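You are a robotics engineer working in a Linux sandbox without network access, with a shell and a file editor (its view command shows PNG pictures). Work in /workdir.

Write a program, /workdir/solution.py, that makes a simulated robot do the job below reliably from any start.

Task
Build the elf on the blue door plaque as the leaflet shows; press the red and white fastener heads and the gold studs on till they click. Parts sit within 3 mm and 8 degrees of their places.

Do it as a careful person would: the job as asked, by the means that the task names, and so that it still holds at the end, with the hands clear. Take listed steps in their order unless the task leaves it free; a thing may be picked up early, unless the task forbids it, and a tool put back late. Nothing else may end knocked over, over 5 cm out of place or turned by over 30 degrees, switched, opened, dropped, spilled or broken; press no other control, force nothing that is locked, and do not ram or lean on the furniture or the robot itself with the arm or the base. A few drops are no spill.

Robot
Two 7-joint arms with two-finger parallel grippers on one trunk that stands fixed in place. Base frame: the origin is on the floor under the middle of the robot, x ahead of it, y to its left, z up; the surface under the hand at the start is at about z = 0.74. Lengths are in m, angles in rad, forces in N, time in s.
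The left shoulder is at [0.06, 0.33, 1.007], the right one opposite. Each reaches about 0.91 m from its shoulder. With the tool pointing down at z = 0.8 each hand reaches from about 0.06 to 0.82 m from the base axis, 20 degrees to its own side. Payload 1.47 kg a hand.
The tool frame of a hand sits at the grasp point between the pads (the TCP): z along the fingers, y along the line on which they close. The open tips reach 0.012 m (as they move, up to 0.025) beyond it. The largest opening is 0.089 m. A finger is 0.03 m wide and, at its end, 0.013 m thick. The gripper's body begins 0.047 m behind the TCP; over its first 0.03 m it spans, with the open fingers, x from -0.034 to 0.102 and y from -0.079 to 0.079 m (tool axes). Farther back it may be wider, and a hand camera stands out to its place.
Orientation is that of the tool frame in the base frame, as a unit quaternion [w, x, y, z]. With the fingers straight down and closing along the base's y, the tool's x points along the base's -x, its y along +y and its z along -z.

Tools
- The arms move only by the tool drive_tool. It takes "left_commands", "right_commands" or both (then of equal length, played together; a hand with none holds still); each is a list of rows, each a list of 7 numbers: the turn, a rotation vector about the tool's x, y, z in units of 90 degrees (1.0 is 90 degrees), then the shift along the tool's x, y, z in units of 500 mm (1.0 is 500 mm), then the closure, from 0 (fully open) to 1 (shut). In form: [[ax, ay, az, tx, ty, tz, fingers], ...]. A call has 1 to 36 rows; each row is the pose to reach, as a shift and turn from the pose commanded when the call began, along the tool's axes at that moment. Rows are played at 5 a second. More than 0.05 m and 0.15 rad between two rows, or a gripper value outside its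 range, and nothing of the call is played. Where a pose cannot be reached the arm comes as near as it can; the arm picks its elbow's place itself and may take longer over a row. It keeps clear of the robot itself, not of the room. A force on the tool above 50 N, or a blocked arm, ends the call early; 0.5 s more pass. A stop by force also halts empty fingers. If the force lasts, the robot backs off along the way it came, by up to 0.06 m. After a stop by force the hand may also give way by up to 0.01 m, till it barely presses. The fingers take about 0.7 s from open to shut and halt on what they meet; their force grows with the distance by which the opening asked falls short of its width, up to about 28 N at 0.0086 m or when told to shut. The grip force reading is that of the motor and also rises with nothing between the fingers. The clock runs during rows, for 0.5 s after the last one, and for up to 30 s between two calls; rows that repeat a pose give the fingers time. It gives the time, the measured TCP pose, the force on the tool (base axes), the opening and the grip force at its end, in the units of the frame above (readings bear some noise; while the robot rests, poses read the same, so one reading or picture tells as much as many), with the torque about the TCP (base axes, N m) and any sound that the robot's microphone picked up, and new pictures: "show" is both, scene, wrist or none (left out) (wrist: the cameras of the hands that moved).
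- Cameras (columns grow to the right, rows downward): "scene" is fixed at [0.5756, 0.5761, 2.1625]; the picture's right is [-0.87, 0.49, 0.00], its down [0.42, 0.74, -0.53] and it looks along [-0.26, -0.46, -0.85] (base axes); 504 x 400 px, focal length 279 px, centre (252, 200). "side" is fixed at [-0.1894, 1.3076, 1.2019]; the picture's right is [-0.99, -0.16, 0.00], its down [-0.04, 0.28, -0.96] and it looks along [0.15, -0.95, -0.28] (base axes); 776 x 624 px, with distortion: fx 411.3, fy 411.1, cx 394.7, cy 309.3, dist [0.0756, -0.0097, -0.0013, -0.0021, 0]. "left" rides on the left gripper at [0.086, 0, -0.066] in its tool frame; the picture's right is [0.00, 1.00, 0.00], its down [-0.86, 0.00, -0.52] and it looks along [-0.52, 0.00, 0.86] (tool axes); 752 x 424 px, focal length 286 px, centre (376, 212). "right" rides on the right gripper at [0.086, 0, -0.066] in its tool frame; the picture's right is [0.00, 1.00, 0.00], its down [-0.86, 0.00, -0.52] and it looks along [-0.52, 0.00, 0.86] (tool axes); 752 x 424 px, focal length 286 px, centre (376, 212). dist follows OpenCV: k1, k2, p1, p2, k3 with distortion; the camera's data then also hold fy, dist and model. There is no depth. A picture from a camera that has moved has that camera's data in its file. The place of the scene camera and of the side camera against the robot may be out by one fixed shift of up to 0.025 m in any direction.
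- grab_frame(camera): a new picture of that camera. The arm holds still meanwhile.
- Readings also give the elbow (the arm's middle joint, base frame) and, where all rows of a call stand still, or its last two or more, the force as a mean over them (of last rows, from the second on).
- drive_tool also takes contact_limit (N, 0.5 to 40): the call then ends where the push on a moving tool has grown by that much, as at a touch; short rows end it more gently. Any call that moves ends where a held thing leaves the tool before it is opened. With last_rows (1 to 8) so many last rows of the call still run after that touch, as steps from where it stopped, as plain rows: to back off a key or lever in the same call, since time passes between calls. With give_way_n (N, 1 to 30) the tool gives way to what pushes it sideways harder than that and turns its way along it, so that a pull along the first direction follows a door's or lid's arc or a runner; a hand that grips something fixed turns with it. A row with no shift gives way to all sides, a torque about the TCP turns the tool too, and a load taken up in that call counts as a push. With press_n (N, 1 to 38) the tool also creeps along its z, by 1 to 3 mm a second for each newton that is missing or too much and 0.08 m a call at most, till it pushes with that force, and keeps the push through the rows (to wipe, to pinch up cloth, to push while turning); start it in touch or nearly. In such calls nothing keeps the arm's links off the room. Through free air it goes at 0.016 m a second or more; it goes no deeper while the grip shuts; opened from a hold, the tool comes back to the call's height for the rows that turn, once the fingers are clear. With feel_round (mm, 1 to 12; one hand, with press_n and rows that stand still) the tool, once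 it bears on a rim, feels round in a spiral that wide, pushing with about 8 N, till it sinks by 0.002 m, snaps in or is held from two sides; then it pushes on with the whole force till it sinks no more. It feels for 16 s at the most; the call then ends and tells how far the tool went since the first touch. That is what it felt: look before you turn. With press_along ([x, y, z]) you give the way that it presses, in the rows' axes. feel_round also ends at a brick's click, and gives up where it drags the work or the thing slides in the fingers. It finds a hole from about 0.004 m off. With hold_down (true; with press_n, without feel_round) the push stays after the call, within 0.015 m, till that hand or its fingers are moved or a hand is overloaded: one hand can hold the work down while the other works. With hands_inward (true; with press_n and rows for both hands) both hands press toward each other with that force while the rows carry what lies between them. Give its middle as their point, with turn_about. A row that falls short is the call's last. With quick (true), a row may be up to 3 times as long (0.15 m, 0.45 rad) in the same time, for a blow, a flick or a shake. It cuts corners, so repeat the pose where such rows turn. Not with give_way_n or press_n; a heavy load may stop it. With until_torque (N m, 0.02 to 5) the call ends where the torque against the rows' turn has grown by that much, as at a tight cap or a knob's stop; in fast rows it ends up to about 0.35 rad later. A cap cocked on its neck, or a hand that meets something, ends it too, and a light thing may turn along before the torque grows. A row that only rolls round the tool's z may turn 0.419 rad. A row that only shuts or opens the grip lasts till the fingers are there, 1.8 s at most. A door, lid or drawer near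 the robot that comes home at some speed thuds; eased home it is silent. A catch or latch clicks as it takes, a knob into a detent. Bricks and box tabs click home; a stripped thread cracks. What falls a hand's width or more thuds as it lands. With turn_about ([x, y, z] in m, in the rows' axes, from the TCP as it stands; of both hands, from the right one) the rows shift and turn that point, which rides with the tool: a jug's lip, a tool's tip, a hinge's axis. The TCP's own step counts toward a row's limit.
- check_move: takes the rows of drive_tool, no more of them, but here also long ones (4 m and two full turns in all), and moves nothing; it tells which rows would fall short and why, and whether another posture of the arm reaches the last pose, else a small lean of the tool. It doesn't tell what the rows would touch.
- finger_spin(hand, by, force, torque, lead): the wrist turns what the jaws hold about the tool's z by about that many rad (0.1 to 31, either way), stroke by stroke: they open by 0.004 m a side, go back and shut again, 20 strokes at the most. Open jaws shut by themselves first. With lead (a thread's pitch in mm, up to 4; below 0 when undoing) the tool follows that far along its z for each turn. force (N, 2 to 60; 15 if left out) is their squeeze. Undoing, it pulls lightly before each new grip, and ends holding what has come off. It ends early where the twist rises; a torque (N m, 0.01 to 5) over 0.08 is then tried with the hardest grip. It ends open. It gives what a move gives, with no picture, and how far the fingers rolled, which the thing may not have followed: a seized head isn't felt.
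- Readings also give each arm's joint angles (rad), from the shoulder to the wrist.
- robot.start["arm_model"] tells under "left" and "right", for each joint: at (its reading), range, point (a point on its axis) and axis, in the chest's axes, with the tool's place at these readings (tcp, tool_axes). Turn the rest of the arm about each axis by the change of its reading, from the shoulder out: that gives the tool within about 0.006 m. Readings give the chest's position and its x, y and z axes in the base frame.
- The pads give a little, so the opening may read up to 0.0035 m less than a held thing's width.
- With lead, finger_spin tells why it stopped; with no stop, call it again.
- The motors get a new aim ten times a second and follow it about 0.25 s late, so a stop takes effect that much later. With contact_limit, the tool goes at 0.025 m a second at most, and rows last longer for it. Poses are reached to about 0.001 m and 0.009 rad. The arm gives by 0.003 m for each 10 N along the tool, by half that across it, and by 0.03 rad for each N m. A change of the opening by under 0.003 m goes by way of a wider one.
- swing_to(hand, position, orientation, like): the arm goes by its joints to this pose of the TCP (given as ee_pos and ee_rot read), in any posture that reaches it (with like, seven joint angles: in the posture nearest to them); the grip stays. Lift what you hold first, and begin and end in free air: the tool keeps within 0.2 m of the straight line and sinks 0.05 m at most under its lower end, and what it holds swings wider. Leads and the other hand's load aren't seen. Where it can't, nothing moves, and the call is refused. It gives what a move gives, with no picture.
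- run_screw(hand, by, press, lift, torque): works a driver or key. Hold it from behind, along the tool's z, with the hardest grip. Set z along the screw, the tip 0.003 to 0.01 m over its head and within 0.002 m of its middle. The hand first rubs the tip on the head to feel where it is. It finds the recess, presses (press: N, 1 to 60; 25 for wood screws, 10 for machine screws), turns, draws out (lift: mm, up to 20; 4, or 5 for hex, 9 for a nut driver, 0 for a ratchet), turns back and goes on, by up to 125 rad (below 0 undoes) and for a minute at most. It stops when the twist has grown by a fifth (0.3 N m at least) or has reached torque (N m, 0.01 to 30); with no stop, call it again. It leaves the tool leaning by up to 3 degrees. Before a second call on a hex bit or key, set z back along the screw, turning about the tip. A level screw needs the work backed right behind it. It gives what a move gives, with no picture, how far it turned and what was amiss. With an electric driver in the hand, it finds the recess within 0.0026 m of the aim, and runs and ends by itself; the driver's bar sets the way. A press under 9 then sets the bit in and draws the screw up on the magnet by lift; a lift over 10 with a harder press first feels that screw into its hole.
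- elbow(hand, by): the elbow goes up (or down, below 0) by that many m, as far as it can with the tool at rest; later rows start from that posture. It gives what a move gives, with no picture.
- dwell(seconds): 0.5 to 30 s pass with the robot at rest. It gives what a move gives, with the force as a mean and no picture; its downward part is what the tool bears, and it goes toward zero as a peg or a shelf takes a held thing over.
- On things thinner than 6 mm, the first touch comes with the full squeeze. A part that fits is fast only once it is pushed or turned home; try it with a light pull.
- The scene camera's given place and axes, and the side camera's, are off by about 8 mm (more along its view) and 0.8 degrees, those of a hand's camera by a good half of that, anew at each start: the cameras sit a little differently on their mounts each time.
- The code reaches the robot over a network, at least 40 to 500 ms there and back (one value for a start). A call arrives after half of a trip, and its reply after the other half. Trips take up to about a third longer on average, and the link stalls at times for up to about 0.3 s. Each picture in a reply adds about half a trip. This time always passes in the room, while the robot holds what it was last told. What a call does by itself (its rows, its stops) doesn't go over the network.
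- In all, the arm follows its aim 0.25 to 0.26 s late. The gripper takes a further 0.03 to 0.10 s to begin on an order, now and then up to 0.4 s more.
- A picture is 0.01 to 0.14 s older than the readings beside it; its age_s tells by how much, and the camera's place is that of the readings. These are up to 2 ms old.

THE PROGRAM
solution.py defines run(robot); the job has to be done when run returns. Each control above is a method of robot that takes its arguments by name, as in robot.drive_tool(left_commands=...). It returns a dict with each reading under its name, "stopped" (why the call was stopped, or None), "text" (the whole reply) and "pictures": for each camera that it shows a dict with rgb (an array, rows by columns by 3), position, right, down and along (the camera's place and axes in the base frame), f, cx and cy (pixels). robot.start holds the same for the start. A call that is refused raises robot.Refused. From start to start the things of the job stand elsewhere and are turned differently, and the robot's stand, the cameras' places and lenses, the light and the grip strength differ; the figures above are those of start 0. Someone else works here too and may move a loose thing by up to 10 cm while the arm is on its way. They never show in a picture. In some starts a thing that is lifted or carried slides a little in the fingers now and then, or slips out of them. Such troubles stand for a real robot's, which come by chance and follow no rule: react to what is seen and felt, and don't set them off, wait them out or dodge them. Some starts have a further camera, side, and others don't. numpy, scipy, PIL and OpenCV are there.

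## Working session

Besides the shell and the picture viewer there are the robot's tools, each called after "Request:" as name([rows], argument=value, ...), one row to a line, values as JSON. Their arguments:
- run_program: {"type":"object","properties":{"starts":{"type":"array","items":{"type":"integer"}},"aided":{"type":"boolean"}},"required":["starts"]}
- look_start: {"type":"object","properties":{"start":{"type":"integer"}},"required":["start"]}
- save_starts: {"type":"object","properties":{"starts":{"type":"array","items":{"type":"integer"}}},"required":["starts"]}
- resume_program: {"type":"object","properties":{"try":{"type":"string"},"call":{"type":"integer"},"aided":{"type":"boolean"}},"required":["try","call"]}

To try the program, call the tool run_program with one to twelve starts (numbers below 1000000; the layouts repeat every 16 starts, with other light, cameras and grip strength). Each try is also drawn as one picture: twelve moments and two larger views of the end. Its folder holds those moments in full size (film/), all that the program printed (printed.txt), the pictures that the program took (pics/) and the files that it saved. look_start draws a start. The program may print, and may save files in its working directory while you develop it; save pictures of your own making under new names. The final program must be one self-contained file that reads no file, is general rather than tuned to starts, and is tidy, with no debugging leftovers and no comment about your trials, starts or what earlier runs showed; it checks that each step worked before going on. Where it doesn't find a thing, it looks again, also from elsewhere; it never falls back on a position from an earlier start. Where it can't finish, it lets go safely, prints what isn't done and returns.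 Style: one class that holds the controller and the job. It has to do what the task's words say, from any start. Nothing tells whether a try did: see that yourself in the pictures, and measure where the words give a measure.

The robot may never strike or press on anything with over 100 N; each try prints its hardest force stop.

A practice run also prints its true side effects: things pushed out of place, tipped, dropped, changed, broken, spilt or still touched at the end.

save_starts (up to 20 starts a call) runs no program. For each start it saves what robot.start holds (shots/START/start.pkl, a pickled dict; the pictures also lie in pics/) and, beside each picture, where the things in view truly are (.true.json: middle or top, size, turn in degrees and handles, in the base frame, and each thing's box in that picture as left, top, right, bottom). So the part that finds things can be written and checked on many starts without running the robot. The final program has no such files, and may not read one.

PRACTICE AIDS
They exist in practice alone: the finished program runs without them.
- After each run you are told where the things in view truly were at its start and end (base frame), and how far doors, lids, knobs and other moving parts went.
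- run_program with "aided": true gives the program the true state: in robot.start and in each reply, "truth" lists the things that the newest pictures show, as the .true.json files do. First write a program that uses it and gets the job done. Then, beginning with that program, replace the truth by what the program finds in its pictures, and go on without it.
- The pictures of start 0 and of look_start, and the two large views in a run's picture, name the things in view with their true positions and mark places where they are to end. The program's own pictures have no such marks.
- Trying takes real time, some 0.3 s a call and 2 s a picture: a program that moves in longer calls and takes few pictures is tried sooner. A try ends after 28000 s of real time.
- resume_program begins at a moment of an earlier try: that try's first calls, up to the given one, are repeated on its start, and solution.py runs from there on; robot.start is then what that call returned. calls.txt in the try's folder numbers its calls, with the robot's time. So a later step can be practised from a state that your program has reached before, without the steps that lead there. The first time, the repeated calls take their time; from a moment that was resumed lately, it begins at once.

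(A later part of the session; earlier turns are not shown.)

View /workdir/v/a.png

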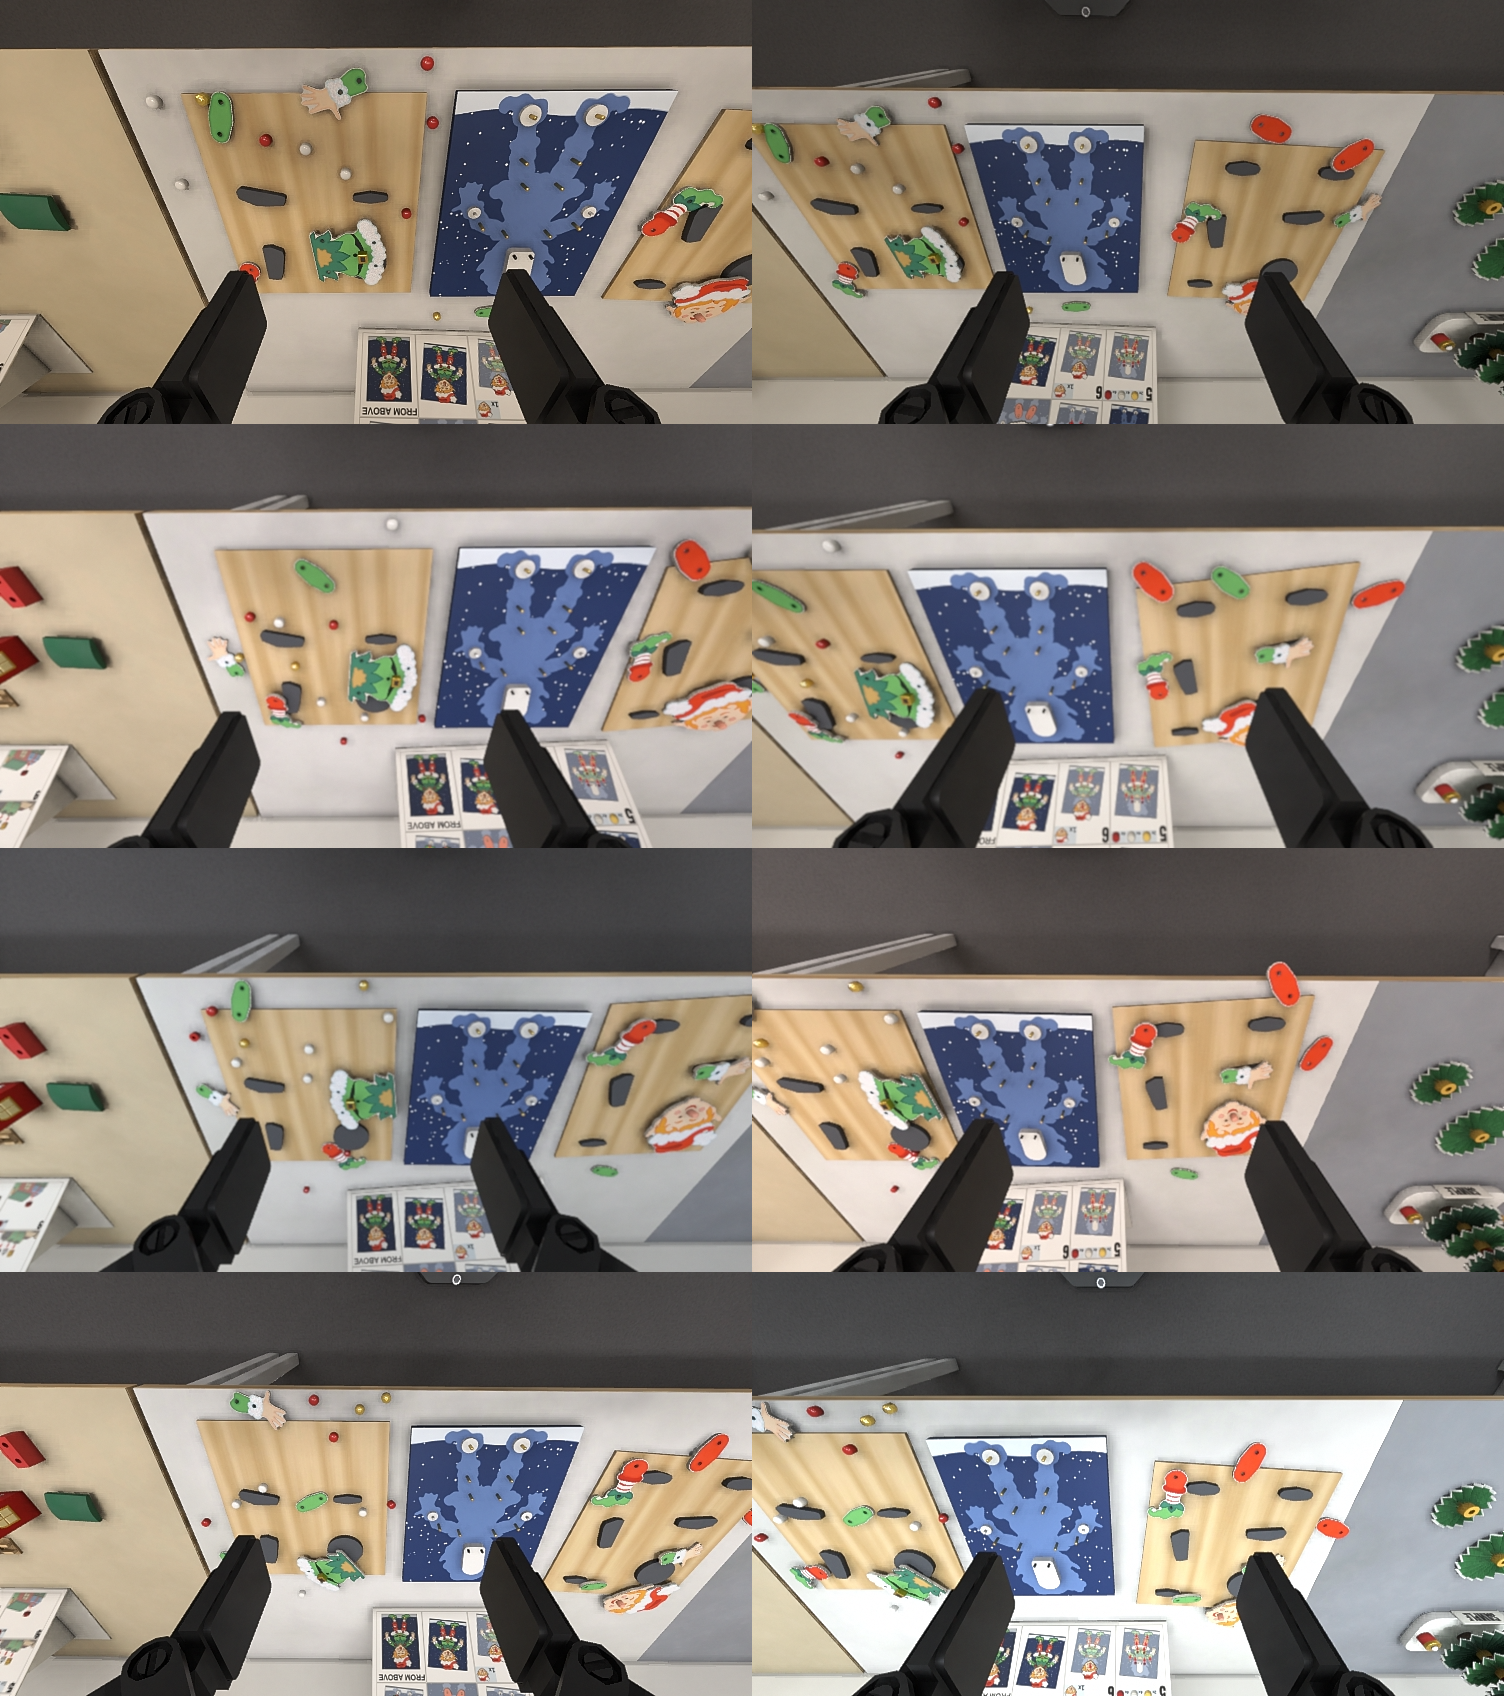

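```bash
cd /workdir; python3 - <<'E'
import json,glob,pickle
for s in range(16):
    seen={}
    for f in glob.glob(f'/workdir/shots/{s}/pics/*.true.json'):
        for t in json.load(open(f))['things']:
            seen[(t['name'],tuple(t['centre']))]=t
    d=pickle.load(open(f'shots/{s}/start.pkl','rb'))
    print('START',s, d['left_ee_pos'],d['right_ee_pos'],d['chest position'],list(d['pictures']), [round(d['pictures'][k]['f']) for k in ('left','right')], d['pictures']['left']['rgb'].shape)
    print('   '+'; '.join('%s %.2f %.2f %.3f y%d t%d'%(seen[k]['name'].split()[-1][:5] if 'fast' not in seen[k]['name'] else 'F',*seen[k]['centre'],seen[k]['yaw'],seen[k]['tilt']) for k in sorted(seen)))
E
```

```text
START 0 [0.3696, 0.1297, 1.0874] [0.4205, -0.193, 1.0337] [-0.0001, 0.0, 1.007] ['scene', 'right', 'left', 'side'] [286, 286] (424, 752, 3)
   plaqu 0.55 0.03 0.756 y-90 t0; boot 0.55 0.24 0.753 y-108 t10; boot 0.69 -0.41 0.749 y49 t0; hand 0.39 -0.24 0.749 y-3 t0; hand 0.53 0.51 0.748 y-119 t9; head 0.74 0.39 0.757 y100 t8; sleev 0.42 -0.38 0.749 y162 t0; sleev 0.77 0.02 0.743 y-87 t0; thigh 0.39 0.33 0.743 y69 t0; thigh 0.43 0.46 0.752 y-58 t19; tunic 0.62 -0.23 0.763 y-177 t0; F 0.36 -0.14 0.745 y-31 t0; F 0.42 -0.12 0.745 y28 t0; F 0.44 -0.33 0.751 y47 t0; F 0.45 -0.28 0.751 y144 t0; F 0.55 -0.15 0.751 y-105 t0
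START 1 [0.4028, 0.2277, 1.0383] [0.4344, -0.1601, 1.0594] [0.0001, -0.0001, 1.0071] ['scene', 'right', 'left', 'side'] [286, 286] (424, 752, 3)
   plaqu 0.60 0.07 0.756 y-90 t0; boot 0.61 0.28 0.749 y-66 t0; boot 0.72 -0.32 0.757 y80 t10; hand 0.56 0.45 0.758 y-143 t0; hand 0.61 -0.40 0.743 y-98 t0; head 0.72 0.43 0.762 y127 t7; sleev 0.46 0.36 0.749 y55 t0; sleev 0.47 -0.24 0.749 y-131 t0; thigh 0.46 0.26 0.748 y47 t10; thigh 0.48 0.56 0.743 y112 t0; tunic 0.64 -0.15 0.761 y174 t6; F 0.41 -0.14 0.745 y61 t0; F 0.53 -0.34 0.751 y-139 t0; F 0.55 -0.22 0.751 y-133 t0; F 0.75 -0.07 0.745 y177 t0; F 0.81 -0.22 0.745 y136 t0
START 2 [0.4167, 0.2014, 1.0742] [0.432, -0.1663, 1.0629] [-0.0001, 0.0002, 1.007] ['scene', 'right', 'left', 'side'] [286, 286] (424, 752, 3)
   plaqu 0.66 0.02 0.756 y-91 t0; boot 0.54 0.20 0.754 y77 t7; boot 0.79 -0.23 0.749 y120 t0; hand 0.59 0.39 0.758 y-146 t0; hand 0.66 -0.44 0.747 y110 t6; head 0.71 0.40 0.764 y-78 t0; sleev 0.48 -0.35 0.747 y-17 t8; sleev 0.85 0.32 0.743 y-107 t0; thigh 0.45 0.41 0.744 y34 t16; thigh 0.56 0.49 0.743 y162 t0; tunic 0.65 -0.19 0.763 y6 t0; F 0.49 -0.40 0.751 y9 t0; F 0.50 -0.14 0.751 y-61 t0; F 0.53 -0.44 0.745 y54 t180; F 0.79 -0.22 0.751 y-162 t0; F 0.91 -0.32 0.745 y-163 t0
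START 3 [0.3838, 0.0783, 1.0597] [0.388, -0.252, 1.0793] [0.0001, -0.0001, 1.007] ['scene', 'right', 'left', 'side'] [286, 286] (424, 752, 3)
   plaqu 0.61 -0.07 0.756 y-89 t0; boot 0.54 0.14 0.753 y93 t10; boot 0.73 -0.52 0.749 y10 t8; hand 0.42 -0.42 0.746 y134 t8; hand 0.69 0.33 0.754 y-140 t9; head 0.83 0.31 0.757 y-7 t8; sleev 0.58 -0.36 0.749 y119 t0; sleev 0.78 0.20 0.754 y82 t13; thigh 0.48 0.26 0.747 y-25 t9; thigh 0.61 0.43 0.743 y-116 t0; tunic 0.75 -0.34 0.758 y29 t9; F 0.41 -0.34 0.745 y135 t0; F 0.46 -0.32 0.751 y40 t0; F 0.59 -0.23 0.748 y154 t30; F 0.63 -0.56 0.745 y158 t0; F 0.82 -0.41 0.745 y-166 t0
START 4 [0.4328, 0.1637, 1.0607] [0.4358, -0.156, 1.0584] [0.0001, 0.0003, 1.0068] ['scene', 'right', 'left', 'side'] [286, 286] (424, 752, 3)
   plaqu 0.65 0.04 0.756 y-88 t0; boot 0.65 0.28 0.758 y-68 t0; boot 0.77 -0.44 0.747 y-30 t5; hand 0.53 -0.34 0.749 y68 t0; hand 0.60 0.52 0.746 y178 t5; head 0.81 0.37 0.758 y91 t8; sleev 0.64 -0.40 0.754 y-28 t13; sleev 0.76 0.26 0.754 y-62 t23; thigh 0.50 0.40 0.751 y172 t15; thigh 0.53 0.30 0.758 y102 t0; tunic 0.72 -0.23 0.763 y-103 t0; F 0.59 -0.47 0.745 y-124 t0; F 0.59 -0.26 0.751 y-84 t0; F 0.65 -0.46 0.745 y65 t0; F 0.66 -0.26 0.751 y112 t0; F 0.85 -0.14 0.745 y-141 t0
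START 5 [0.4125, 0.2097, 1.0287] [0.4331, -0.1638, 1.0646] [-0.0001, 0.0, 1.0069] ['scene', 'right', 'left', 'side'] [286, 286] (424, 752, 3)
   plaqu 0.60 0.07 0.756 y-90 t0; boot 0.62 0.35 0.758 y-68 t0; boot 0.73 -0.31 0.756 y-137 t13; hand 0.44 -0.17 0.748 y-12 t14; hand 0.59 0.45 0.758 y111 t0; head 0.79 0.51 0.757 y139 t9; sleev 0.56 -0.25 0.749 y69 t0; sleev 0.73 0.35 0.756 y-180 t13; thigh 0.48 0.44 0.749 y28 t0; thigh 0.52 0.36 0.757 y-172 t14; tunic 0.58 -0.13 0.762 y175 t7; F 0.41 -0.08 0.745 y67 t0; F 0.41 -0.01 0.745 y17 t0; F 0.54 -0.34 0.751 y126 t0; F 0.65 -0.31 0.751 y0 t0; F 0.75 -0.41 0.745 y91 t0
START 6 [0.4407, 0.1412, 1.0649] [0.4118, -0.211, 1.0205] [0.0, 0.0, 1.0072] ['scene', 'right', 'left', 'side'] [286, 286] (424, 752, 3)
   plaqu 0.59 0.04 0.756 y88 t0; boot 0.65 0.25 0.758 y-53 t0; boot 0.72 -0.39 0.756 y159 t14; hand 0.52 -0.26 0.749 y-108 t0; hand 0.61 0.48 0.747 y-35 t9; head 0.84 0.40 0.756 y170 t7; sleev 0.50 -0.17 0.749 y-3 t0; sleev 0.61 0.38 0.758 y126 t0; thigh 0.42 0.33 0.743 y89 t0; thigh 0.55 0.38 0.754 y88 t19; tunic 0.76 -0.24 0.757 y71 t9; F 0.42 -0.46 0.745 y164 t0; F 0.46 -0.29 0.751 y-22 t0; F 0.61 -0.46 0.745 y-127 t0; F 0.65 -0.36 0.751 y20 t0; F 0.75 -0.30 0.751 y-81 t0
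START 7 [0.4571, 0.0728, 1.037] [0.492, -0.3183, 0.9987] [0.0001, -0.0, 1.0071] ['scene', 'right', 'left', 'side'] [286, 286] (424, 752, 3)
   plaqu 0.66 -0.07 0.756 y-91 t0; boot 0.69 0.17 0.757 y-87 t13; boot 0.73 -0.50 0.749 y94 t0; hand 0.51 0.41 0.743 y88 t0; hand 0.61 -0.27 0.756 y-126 t11; head 0.81 0.35 0.760 y-53 t9; sleev 0.50 -0.39 0.749 y-88 t0; sleev 0.83 0.20 0.749 y113 t0; thigh 0.60 0.33 0.755 y-165 t11; thigh 0.67 0.26 0.749 y-137 t0; tunic 0.80 -0.36 0.758 y-105 t9; F 0.50 -0.55 0.745 y164 t0; F 0.55 -0.56 0.745 y63 t0; F 0.60 -0.37 0.751 y-2 t0; F 0.62 -0.55 0.745 y177 t0; F 0.65 -0.55 0.745 y59 t0
START 8 [0.4808, 0.2325, 1.0072] [0.4413, -0.1398, 1.0396] [-0.0001, -0.0002, 1.007] ['scene', 'right', 'left', 'side'] [286, 286] (424, 752, 3)
   plaqu 0.68 0.07 0.756 y90 t0; boot 0.73 0.32 0.749 y-3 t0; boot 0.79 -0.34 0.754 y15 t10; hand 0.58 -0.28 0.749 y6 t0; hand 0.65 0.46 0.758 y-152 t0; head 0.81 0.51 0.760 y94 t10; sleev 0.56 -0.17 0.749 y176 t0; sleev 0.65 0.30 0.756 y-109 t16; thigh 0.52 0.50 0.747 y-48 t8; thigh 0.83 0.33 0.753 y108 t16; tunic 0.70 -0.14 0.762 y-161 t7; F 0.51 -0.34 0.751 y-62 t0; F 0.64 -0.41 0.745 y20 t0; F 0.72 -0.26 0.751 y135 t0; F 0.80 -0.25 0.751 y45 t0; F 0.87 -0.07 0.745 y-114 t0
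START 9 [0.4272, 0.2527, 1.0194] [0.4427, -0.1356, 1.0513] [0.0001, -0.0, 1.007] ['scene', 'right', 'left', 'side'] [286, 286] (424, 752, 3)
   plaqu 0.56 0.13 0.756 y-89 t0; boot 0.47 -0.25 0.749 y-172 t0; boot 0.61 0.36 0.749 y-145 t0; hand 0.51 0.52 0.758 y-155 t0; hand 0.76 -0.15 0.743 y-16 t0; head 0.68 0.59 0.756 y105 t7; sleev 0.48 -0.35 0.743 y124 t0; sleev 0.72 0.37 0.746 y118 t8; thigh 0.38 0.47 0.748 y8 t10; thigh 0.42 0.36 0.755 y-116 t12; tunic 0.60 -0.10 0.763 y-30 t0; F 0.36 0.03 0.745 y-10 t0; F 0.37 -0.25 0.745 y40 t0; F 0.38 -0.34 0.745 y155 t0; F 0.52 -0.14 0.751 y47 t0; F 0.60 -0.31 0.751 y146 t0
START 10 [0.3882, 0.2517, 1.0503] [0.4514, -0.1016, 1.0518] [-0.0, 0.0, 1.007] ['scene', 'right', 'left', 'side'] [286, 286] (424, 752, 3)
   plaqu 0.67 0.12 0.756 y-88 t0; boot 0.68 0.36 0.756 y-102 t12; boot 0.75 -0.30 0.749 y69 t0; hand 0.53 0.39 0.758 y-106 t19; hand 0.53 -0.23 0.749 y-69 t0; head 0.76 0.55 0.758 y-172 t8; sleev 0.54 -0.39 0.743 y-169 t0; sleev 0.85 0.43 0.743 y116 t0; thigh 0.49 0.57 0.748 y76 t10; thigh 0.62 0.58 0.746 y-10 t10; tunic 0.77 -0.13 0.763 y-180 t0; F 0.50 -0.05 0.751 y127 t0; F 0.58 -0.08 0.751 y-45 t0; F 0.60 -0.19 0.751 y30 t0; F 0.64 -0.29 0.751 y-2 t0; F 0.65 -0.20 0.751 y-100 t0
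START 11 [0.3765, 0.1082, 1.0683] [0.5328, -0.2832, 0.9857] [0.0001, 0.0, 1.0068] ['scene', 'right', 'left', 'side'] [286, 286] (424, 752, 3)
   plaqu 0.60 -0.03 0.756 y-90 t0; boot 0.59 0.20 0.758 y128 t0; boot 0.69 -0.47 0.751 y-63 t10; hand 0.54 0.36 0.758 y-147 t0; hand 0.57 -0.47 0.748 y-112 t10; head 0.68 0.45 0.758 y102 t9; sleev 0.51 -0.34 0.749 y-167 t0; sleev 0.79 0.16 0.743 y87 t0; thigh 0.44 0.35 0.754 y-34 t18; thigh 0.48 0.18 0.753 y92 t10; tunic 0.72 -0.29 0.763 y128 t0; F 0.43 -0.34 0.745 y45 t0; F 0.46 -0.18 0.745 y130 t180; F 0.47 -0.45 0.751 y91 t0; F 0.52 -0.28 0.751 y45 t0; F 0.56 -0.31 0.751 y-53 t0
START 12 [0.3891, 0.2505, 1.0882] [0.493, -0.1089, 1.0173] [0.0001, -0.0, 1.0069] ['scene', 'right', 'left', 'side'] [286, 286] (424, 752, 3)
   plaqu 0.69 0.13 0.756 y-88 t0; boot 0.65 0.38 0.758 y-4 t0; boot 0.81 -0.29 0.754 y-72 t10; hand 0.56 0.61 0.747 y6 t7; hand 0.56 -0.25 0.749 y36 t0; head 0.81 0.58 0.758 y-94 t7; sleev 0.59 -0.10 0.749 y-127 t0; sleev 0.76 0.37 0.749 y46 t0; thigh 0.53 0.49 0.748 y127 t12; thigh 0.55 0.37 0.755 y-22 t17; tunic 0.81 -0.15 0.762 y-10 t7; F 0.51 -0.19 0.745 y-39 t0; F 0.53 -0.27 0.745 y147 t0; F 0.61 -0.19 0.751 y39 t0; F 0.63 -0.34 0.745 y85 t0; F 0.65 -0.18 0.751 y104 t0
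START 13 [0.4869, 0.2196, 0.9938] [0.421, -0.1926, 1.0859] [-0.0001, 0.0001, 1.007] ['scene', 'right', 'left', 'side'] [286, 286] (424, 752, 3)
   plaqu 0.61 0.03 0.756 y-90 t0; boot 0.44 -0.44 0.747 y-32 t5; boot 0.45 0.43 0.751 y-12 t17; hand 0.50 -0.30 0.749 y146 t0; hand 0.54 0.29 0.749 y158 t0; head 0.73 0.46 0.758 y132 t9; sleev 0.53 -0.17 0.749 y-146 t0; sleev 0.55 0.48 0.747 y139 t10; thigh 0.43 0.29 0.746 y86 t11; thigh 0.77 0.23 0.749 y-3 t0; tunic 0.77 -0.37 0.756 y-97 t8; F 0.41 -0.25 0.745 y49 t0; F 0.56 -0.12 0.745 y-117 t0; F 0.59 -0.37 0.751 y80 t0; F 0.59 -0.27 0.751 y167 t0; F 0.71 -0.18 0.751 y-170 t0
START 14 [0.3864, 0.0634, 1.0575] [0.3837, -0.2587, 1.0887] [-0.0001, -0.0001, 1.0069] ['scene', 'right', 'left', 'side'] [286, 286] (424, 752, 3)
   plaqu 0.56 -0.03 0.756 y-88 t0; boot 0.59 0.20 0.758 y-5 t12; boot 0.69 -0.48 0.747 y-7 t6; hand 0.43 -0.25 0.749 y-91 t0; hand 0.52 0.35 0.758 y-145 t0; head 0.66 0.42 0.760 y13 t9; sleev 0.44 -0.51 0.743 y96 t0; sleev 0.77 0.26 0.743 y160 t0; thigh 0.41 0.33 0.749 y-55 t0; thigh 0.41 0.16 0.748 y-43 t11; tunic 0.55 -0.32 0.761 y-9 t7; F 0.38 -0.52 0.745 y-24 t0; F 0.43 -0.37 0.751 y162 t0; F 0.43 -0.41 0.751 y48 t0; F 0.43 -0.34 0.751 y39 t0; F 0.50 -0.26 0.751 y19 t0
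START 15 [0.4188, 0.1971, 1.0106] [0.3748, -0.114, 1.0709] [-0.0, -0.0001, 1.0069] ['scene', 'right', 'left', 'side'] [286, 286] (424, 752, 3)
   plaqu 0.72 0.12 0.756 y92 t0; boot 0.61 0.33 0.754 y8 t10; boot 0.85 -0.34 0.746 y-98 t7; hand 0.54 -0.22 0.748 y-41 t11; hand 0.68 0.62 0.746 y45 t5; head 0.90 0.53 0.757 y18 t8; sleev 0.63 -0.33 0.747 y-159 t13; sleev 0.73 0.36 0.758 y39 t0; thigh 0.59 0.48 0.754 y-114 t9; thigh 0.67 0.48 0.755 y156 t12; tunic 0.79 -0.11 0.763 y-94 t0; F 0.51 -0.17 0.745 y-178 t0; F 0.62 -0.27 0.751 y-165 t0; F 0.69 -0.19 0.751 y-123 t0; F 0.72 -0.23 0.751 y172 t0; F 0.75 -0.35 0.745 y138 t0
```

Request:
look_start(start=2)

```text
t: 0.0
left_ee_pos: [0.4167, 0.2014, 1.0742]
left_ee_rot: [0.0, 0.0, 1.0, 0.0]
left_force: [0.2, -0.2, -0.3]
left_moment: [-0.01, -0.02, 0.02]
left_gripper_width: 0.0887
left_gripper_force: 0.1
left_joint angles: [0.661, -0.351, -0.26, 2.073, -0.089, 1.41, -2.71]
left_elbow: [0.0283, 0.3742, 1.2988]
right_ee_pos: [0.432, -0.1663, 1.0629]
right_ee_rot: [0.001, 0.001, 1.0, 0.0]
right_force: [0.7, 0.5, -0.4]
right_moment: [0.02, 0.01, -0.01]
right_gripper_width: 0.0887
right_gripper_force: 0.0
right_joint angles: [1.478, -0.426, -0.869, 2.012, -0.325, 1.421, -2.435]
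right_elbow: [0.0915, -0.4247, 1.2875]
chest position: [-0.0001, 0.0002, 1.007]
chest axes: [[1.0, -0.0002, 0.0], [0.0002, 1.0, 0.0], [0.0, 0.0, 1.0]]
pictures: runs/002_start2/pics/000_scene.png, runs/002_start2/pics/000_right.png, runs/002_start2/pics/000_left.png, runs/002_start2/pics/000_side.png
```

```bash
cd /workdir; mkdir -p exp; cat > exp/base.py <<'E'
import numpy as np, cv2, pickle, time
from scipy.spatial.transform import Rotation as Rot
DOWN=np.array([[-1.,0,0],[0,1,0],[0,0,-1]])
CAM=np.array([0.086,0,-0.066])
def Rz(a): return Rot.from_euler('z',a).as_matrix()
def Ry(a): return Rot.from_euler('y',a).as_matrix()
def Rx(a): return Rot.from_euler('x',a).as_matrix()
def q2R(q): return Rot.from_quat([q[1],q[2],q[3],q[0]]).as_matrix()
class B:
    def __init__(s,robot):
        s.r=robot; s.last=robot.start
        s.cmd={h:s.pose(h) for h in('left','right')}
        s.grip={h:float(np.clip(1-s.last[h+'_gripper_width']/0.089,0,1)) for h in('left','right')}
        s.shots=[]
    def pose(s,h): return np.array(s.last[h+'_ee_pos']),q2R(s.last[h+'_ee_rot'])
    def rows(s,h,p,R,g,step=0.04,ang=0.13,hold=0,base=None):
        p0,R0=base or s.cmd[h]
        d=R0.T@(np.array(p)-p0); rv=Rot.from_matrix(R0.T@R).as_rotvec()
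        n=max(1,int(np.ceil(max(np.linalg.norm(d)/step,np.linalg.norm(rv)/ang))))
        return [list(rv*k/n/(np.pi/2))+list(d*k/n/0.5)+[g] for k in list(range(1,n+1))+[n]*hold]
    def go(s,h,p=None,R=None,g=None,step=0.04,hold=0,**kw):
        p=s.cmd[h][0] if p is None else np.array(p,float); R=s.cmd[h][1] if R is None else R
        g=s.grip[h] if g is None else g
        rows=s.rows(h,p,R,g,step,hold=hold)
        while len(rows)>36:
            r=rows[30]; p0,R0=s.cmd[h]
            s.go(h,p0+R0@(np.array(r[3:6])*.5),R0@Rot.from_rotvec(np.array(r[:3])*np.pi/2).as_matrix(),g,step)
            rows=s.rows(h,p,R,g,step,hold=hold)
        out=s.r.drive_tool(**{h+'_commands':[[float(x) for x in r] for r in rows]},**kw)
        s.last=out; s.grip[h]=g
        m=s.pose(h)
        s.cmd[h]=(p,R) if not out['stopped'] and np.linalg.norm(m[0]-p)<0.004 else m
        if out['stopped'] or np.linalg.norm(m[0]-p)>0.004: print('go',h,p,'->',m[0],out['stopped'],'|',out['text'][:300])
        return out
    def snap(s,h,tag=''):
        o=s.r.grab_frame(camera=h); 
        pic=dict(o['pictures'][h]); pic['tag']=tag; pic['hand']=h; pic['tcp']=s.pose(h); pic['truth']=o.get('truth')
        s.shots.append(pic); return pic
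    def save(s): pickle.dump(s.shots,open('shots.pkl','wb'))
E
cat exp/base.py > solution.py; cat >> solution.py <<'E'
def run(robot):
    b=B(robot)
    print(robot.start.get('truth'))
    b.go('left',[0.35,0.4,1.05])
    # leaflet
    for y in(-0.15,-0.02,0.11):
        for (cx,cz,t) in((0.76,0.90,10),(0.80,0.99,20)):
            R=Ry(np.radians(-t))@DOWN
            o=b.go('right',np.array([cx,y,cz])-R@CAM,R,hold=1)
            b.snap('right','leaf')
    print(o['text'])
    R=Ry(np.radians(-25))@DOWN
    b.go('right',np.array([0.68,-0.02,1.0])-R@CAM,R,hold=1); b.snap('right','leaf')
    # plaque, camera straight down
    R=Ry(np.radians(31))@DOWN
    b.go('right',np.array([0.55,0.025,1.0])-R@CAM,R,hold=1); b.snap('right','plq')
    for x in(0.46,0.55,0.62):
        b.go('right',np.array([x,0.025,0.90])-R@CAM,R,hold=1); b.snap('right','plq')
    for x in(0.40,0.48,0.56):
        b.go('right',np.array([x,0.025,0.81]),DOWN,hold=1); b.snap('right','plq')
    b.go('right',[0.5,-0.1,0.9],DOWN)
    for x,y in((0.44,-0.33),(0.39,-0.24),(0.62,-0.23),(0.69,-0.40)):
        b.go('right',np.array([x,y,0.80]),DOWN,hold=1); b.snap('right','part')
    b.go('right',[0.5,-0.3,0.95],DOWN)
    for x,y in((0.41,0.39),(0.55,0.26),(0.55,0.5),(0.74,0.39)):
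        b.go('left',np.array([x,y,0.81]),DOWN,hold=1); b.snap('left','part')
    b.save()
E
```

```text
(no output)
```

Request:
run_program(starts=[0], aided=true)

```text
start 0: the program ran to its end; ended at 52 s after 47 calls; force stops 0; side effects: none; picture: runs/003_start0/film.png
truly, at the start (base frame, m): door plaque middle [0.552, 0.025, 0.756], turned -90.0 degrees; elf hand middle [0.39, -0.24, 0.749], turned -3.0 degrees; elf boot middle [0.688, -0.406, 0.749], turned 49.0 degrees; elf hand middle [0.528, 0.512, 0.748], turned -119.0 degrees; elf boot middle [0.553, 0.242, 0.753], turned -108.0 degrees; elf sleeve middle [0.416, -0.376, 0.749], turned 162.0 degrees; elf sleeve middle [0.768, 0.02, 0.743], turned -87.0 degrees; elf thigh middle [0.393, 0.332, 0.743], turned 69.0 degrees; elf thigh middle [0.429, 0.458, 0.752], turned -58.0 degrees; elf tunic middle [0.619, -0.233, 0.763], turned -177.0 degrees; elf head middle [0.739, 0.386, 0.757], turned 100.0 degrees; fastener head middle [0.443, -0.328, 0.751], turned 47.0 degrees; fastener head middle [0.36, -0.135, 0.745], turned -31.0 degrees; fastener head middle [0.55, -0.149, 0.751], turned -105.0 degrees; fastener head middle [0.424, -0.123, 0.745], turned 28.0 degrees; fastener head middle [0.454, -0.28, 0.751], turned 144.0 degrees
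truly, at the end (base frame, m): door plaque middle [0.552, 0.025, 0.756], turned -90.0 degrees; elf hand middle [0.39, -0.24, 0.749], turned -3.0 degrees; elf boot middle [0.688, -0.406, 0.749], turned 49.0 degrees; elf hand middle [0.528, 0.512, 0.748], turned -119.0 degrees; elf boot middle [0.553, 0.242, 0.753], turned -108.0 degrees; elf sleeve middle [0.416, -0.376, 0.749], turned 162.0 degrees; elf sleeve middle [0.768, 0.02, 0.743], turned -87.0 degrees; elf thigh middle [0.393, 0.332, 0.743], turned 69.0 degrees; elf thigh middle [0.429, 0.458, 0.752], turned -58.0 degrees; elf tunic middle [0.619, -0.233, 0.763], turned -177.0 degrees; elf head middle [0.739, 0.386, 0.757], turned 100.0 degrees; fastener head middle [0.443, -0.328, 0.751], turned 47.0 degrees; fastener head middle [0.55, -0.149, 0.751], turned -105.0 degrees; fastener head middle [0.424, -0.123, 0.745], turned 28.0 degrees; fastener head middle [0.454, -0.28, 0.751], turned 144.0 degrees; fastener head middle [0.505, -0.457, 0.745], turned 127.0 degrees
: [0.78, -0.892, -0.665, 2.335, -0.501, 1.58, -2.822]
left_elbow: [-0.0603, 0.4956, 1.2215
t: 12.1
left_ee_pos: [0.3477, 0.3996, 1.0472]
left_ee_rot: [0.0, 0.0, 1.0, 0.0]
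left_force: [0.7, -1.1, -1.0]
left_moment: [-0.04, 0.0, 0.01]
left_gripper_width: 0.0892
left_gripper_force: 0.1
left_joint angles: [0.78, -0.892, -0.665, 2.335, -0.501, 1.58, -2.822]
left_elbow: [-0.0603, 0.4956, 1.2215]
right_ee_pos: [0.7914, -0.149, 0.8804]
right_ee_rot: [0.081, 0.002, 0.997, 0.001]
right_force: [0.9, 1.2, -0.8]
right_moment: [0.01, -0.02, 0.05]
right_gripper_width: 0.0888
right_gripper_force: 0.0
right_joint angles: [0.305, 1.265, -0.298, 0.349, 0.253, 1.384, -2.929]
right_elbow: [0.3447, -0.2551, 1.0495]
right hand out of reach, approached as far as the arm can: row 1 (row 1: the arm is stretched; short by 0.033 m and 0.017 rad)
right joints allow a turn about the tool's z of: [6.109, -0.175]
chest position: [-0.0001, 0.0, 1.007]
chest axes: [[1.0, 0.0, 0.0], [0.0, 1.0, 0.0], [0.0, 0.0, 1.0]]
go right [0.58972387 0.025      0.89913368] -> [ 0.7697 -0.0168  0.9692] None | t: 15.9
left_ee_pos: [0.3477, 0.3996, 1.0471]
left_ee_rot: [0.0, 0.0, 1.0, 0.0]
left_force: [-0.4, -0.4, -1.0]
left_moment: [0.0, -0.02, -0.04]
left_gripper_width: 0.0892
left_gripper_force: 0.1
left_joint angles: [0.78, -0.892, -0.665, 2.335, -0.501, 1.58, -2.822]
left_elbow: [-0.0603, 0.4956, 1.22
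go right [0.58972387 0.025      0.79913368] -> [0.5552 0.0221 0.8017] None | t: 20.7
left_ee_pos: [0.3478, 0.3995, 1.0471]
left_ee_rot: [0.0, 0.0, 1.0, 0.0]
left_force: [-0.6, 0.5, 0.3]
left_moment: [0.0, 0.04, 0.0]
left_gripper_width: 0.0892
left_gripper_force: 0.1
left_joint angles: [0.78, -0.892, -0.665, 2.335, -0.501, 1.58, -2.822]
left_elbow: [-0.0603, 0.4956, 1.2215]
r
go right [0.65972387 0.025      0.79913368] -> [0.555  0.0219 0.8018] None | t: 21.9
left_ee_pos: [0.3477, 0.3996, 1.0472]
left_ee_rot: [0.0, 0.0, 1.0, 0.0]
left_force: [-0.2, -0.2, -0.3]
left_moment: [0.01, -0.04, -0.02]
left_gripper_width: 0.0892
left_gripper_force: 0.0
left_joint angles: [0.78, -0.892, -0.665, 2.335, -0.501, 1.58, -2.822]
left_elbow: [-0.0603, 0.4956, 1.2
go right [ 0.39 -0.24  0.8 ] -> [ 0.3928 -0.2408  0.7965] None | t: 35.5
left_ee_pos: [0.3478, 0.3999, 1.0471]
left_ee_rot: [0.0, 0.0, 1.0, 0.0]
left_force: [0.8, -0.2, -0.1]
left_moment: [-0.01, -0.02, 0.0]
left_gripper_width: 0.0892
left_gripper_force: 0.0
left_joint angles: [0.78, -0.892, -0.665, 2.335, -0.501, 1.58, -2.824]
left_elbow: [-0.0603, 0.4956, 1.221
```

```bash
cd /workdir; ls runs/003_start0 runs/003_start0/pics; cat runs/003_start0/calls.txt | head -20; cat > show.py <<'E'
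import pickle,sys,cv2,numpy as np
def mont(ims,cols,out,scale=1.0):
    ims=[cv2.resize(i,None,fx=scale,fy=scale,interpolation=cv2.INTER_CUBIC if scale>1 else cv2.INTER_AREA) for i in ims]
    h=max(i.shape[0] for i in ims);w=max(i.shape[1] for i in ims)
    rows=(len(ims)+cols-1)//cols
    M=np.zeros((rows*h,cols*w,3),np.uint8)
    for k,i in enumerate(ims):
        M[k//cols*h:k//cols*h+i.shape[0],k%cols*w:k%cols*w+i.shape[1]]=i
    cv2.imwrite(out,M)
def bgr(p,rot=True):
    i=np.ascontiguousarray(p['rgb'][:,:,::-1])
    return cv2.rotate(i,cv2.ROTATE_180) if rot else i
if __name__=='__main__':
    S=pickle.load(open(sys.argv[1],'rb'))
    idx=eval(sys.argv[2])
    mont([bgr(S[i]) for i in idx],int(sys.argv[3]),sys.argv[5],float(sys.argv[4]))
E
python3 show.py runs/003_start0/shots.pkl "range(7)" 2 1 v/a.png;  python3 show.py runs/003_start0/shots.pkl "range(7,14)" 2 1 v/b.png;  python3 show.py runs/003_start0/shots.pkl "range(14,22)" 2 1 v/c.png
```

```text
runs/003_start0:
calls.txt
film
film.png
pics
printed.txt
shots.pkl
solution.py

runs/003_start0/pics:
000_left.json
000_left.png
000_right.json
000_right.png
000_scene.json
000_scene.png
000_side.json
000_side.png
004_right.json
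004_right.png
006_right.json
006_right.png
008_right.json
008_right.png
010_right.json
010_right.png
013_right.json
013_right.png
015_right.json
015_right.png
017_right.json
017_right.png
020_right.json
020_right.png
022_right.json
022_right.png
024_right.json
024_right.png
027_right.json
027_right.png
029_right.json
029_right.png
031_right.json
031_right.png
034_right.json
034_right.png
038_right.json
038_right.png
040_right.json
040_right.png
042_right.json
042_right.png
045_right.json
045_right.png
048_left.json
048_left.png
051_left.json
051_left.png
053_left.json
053_left.png
055_left.json
055_left.png
1 2.3 s drive_tool
2 5.5 s drive_tool
3 5.7 s grab_frame
4 6.8 s drive_tool
5 7.0 s grab_frame
6 8.0 s drive_tool
7 8.2 s grab_frame
8 9.2 s drive_tool
9 9.4 s grab_frame
10 10.7 s drive_tool
11 10.9 s grab_frame
12 12.1 s drive_tool
13 12.3 s grab_frame
14 14.5 s drive_tool
15 14.7 s grab_frame
16 15.9 s drive_tool
17 16.1 s grab_frame
18 18.9 s drive_tool
19 19.1 s grab_frame
20 20.7 s drive_tool
```

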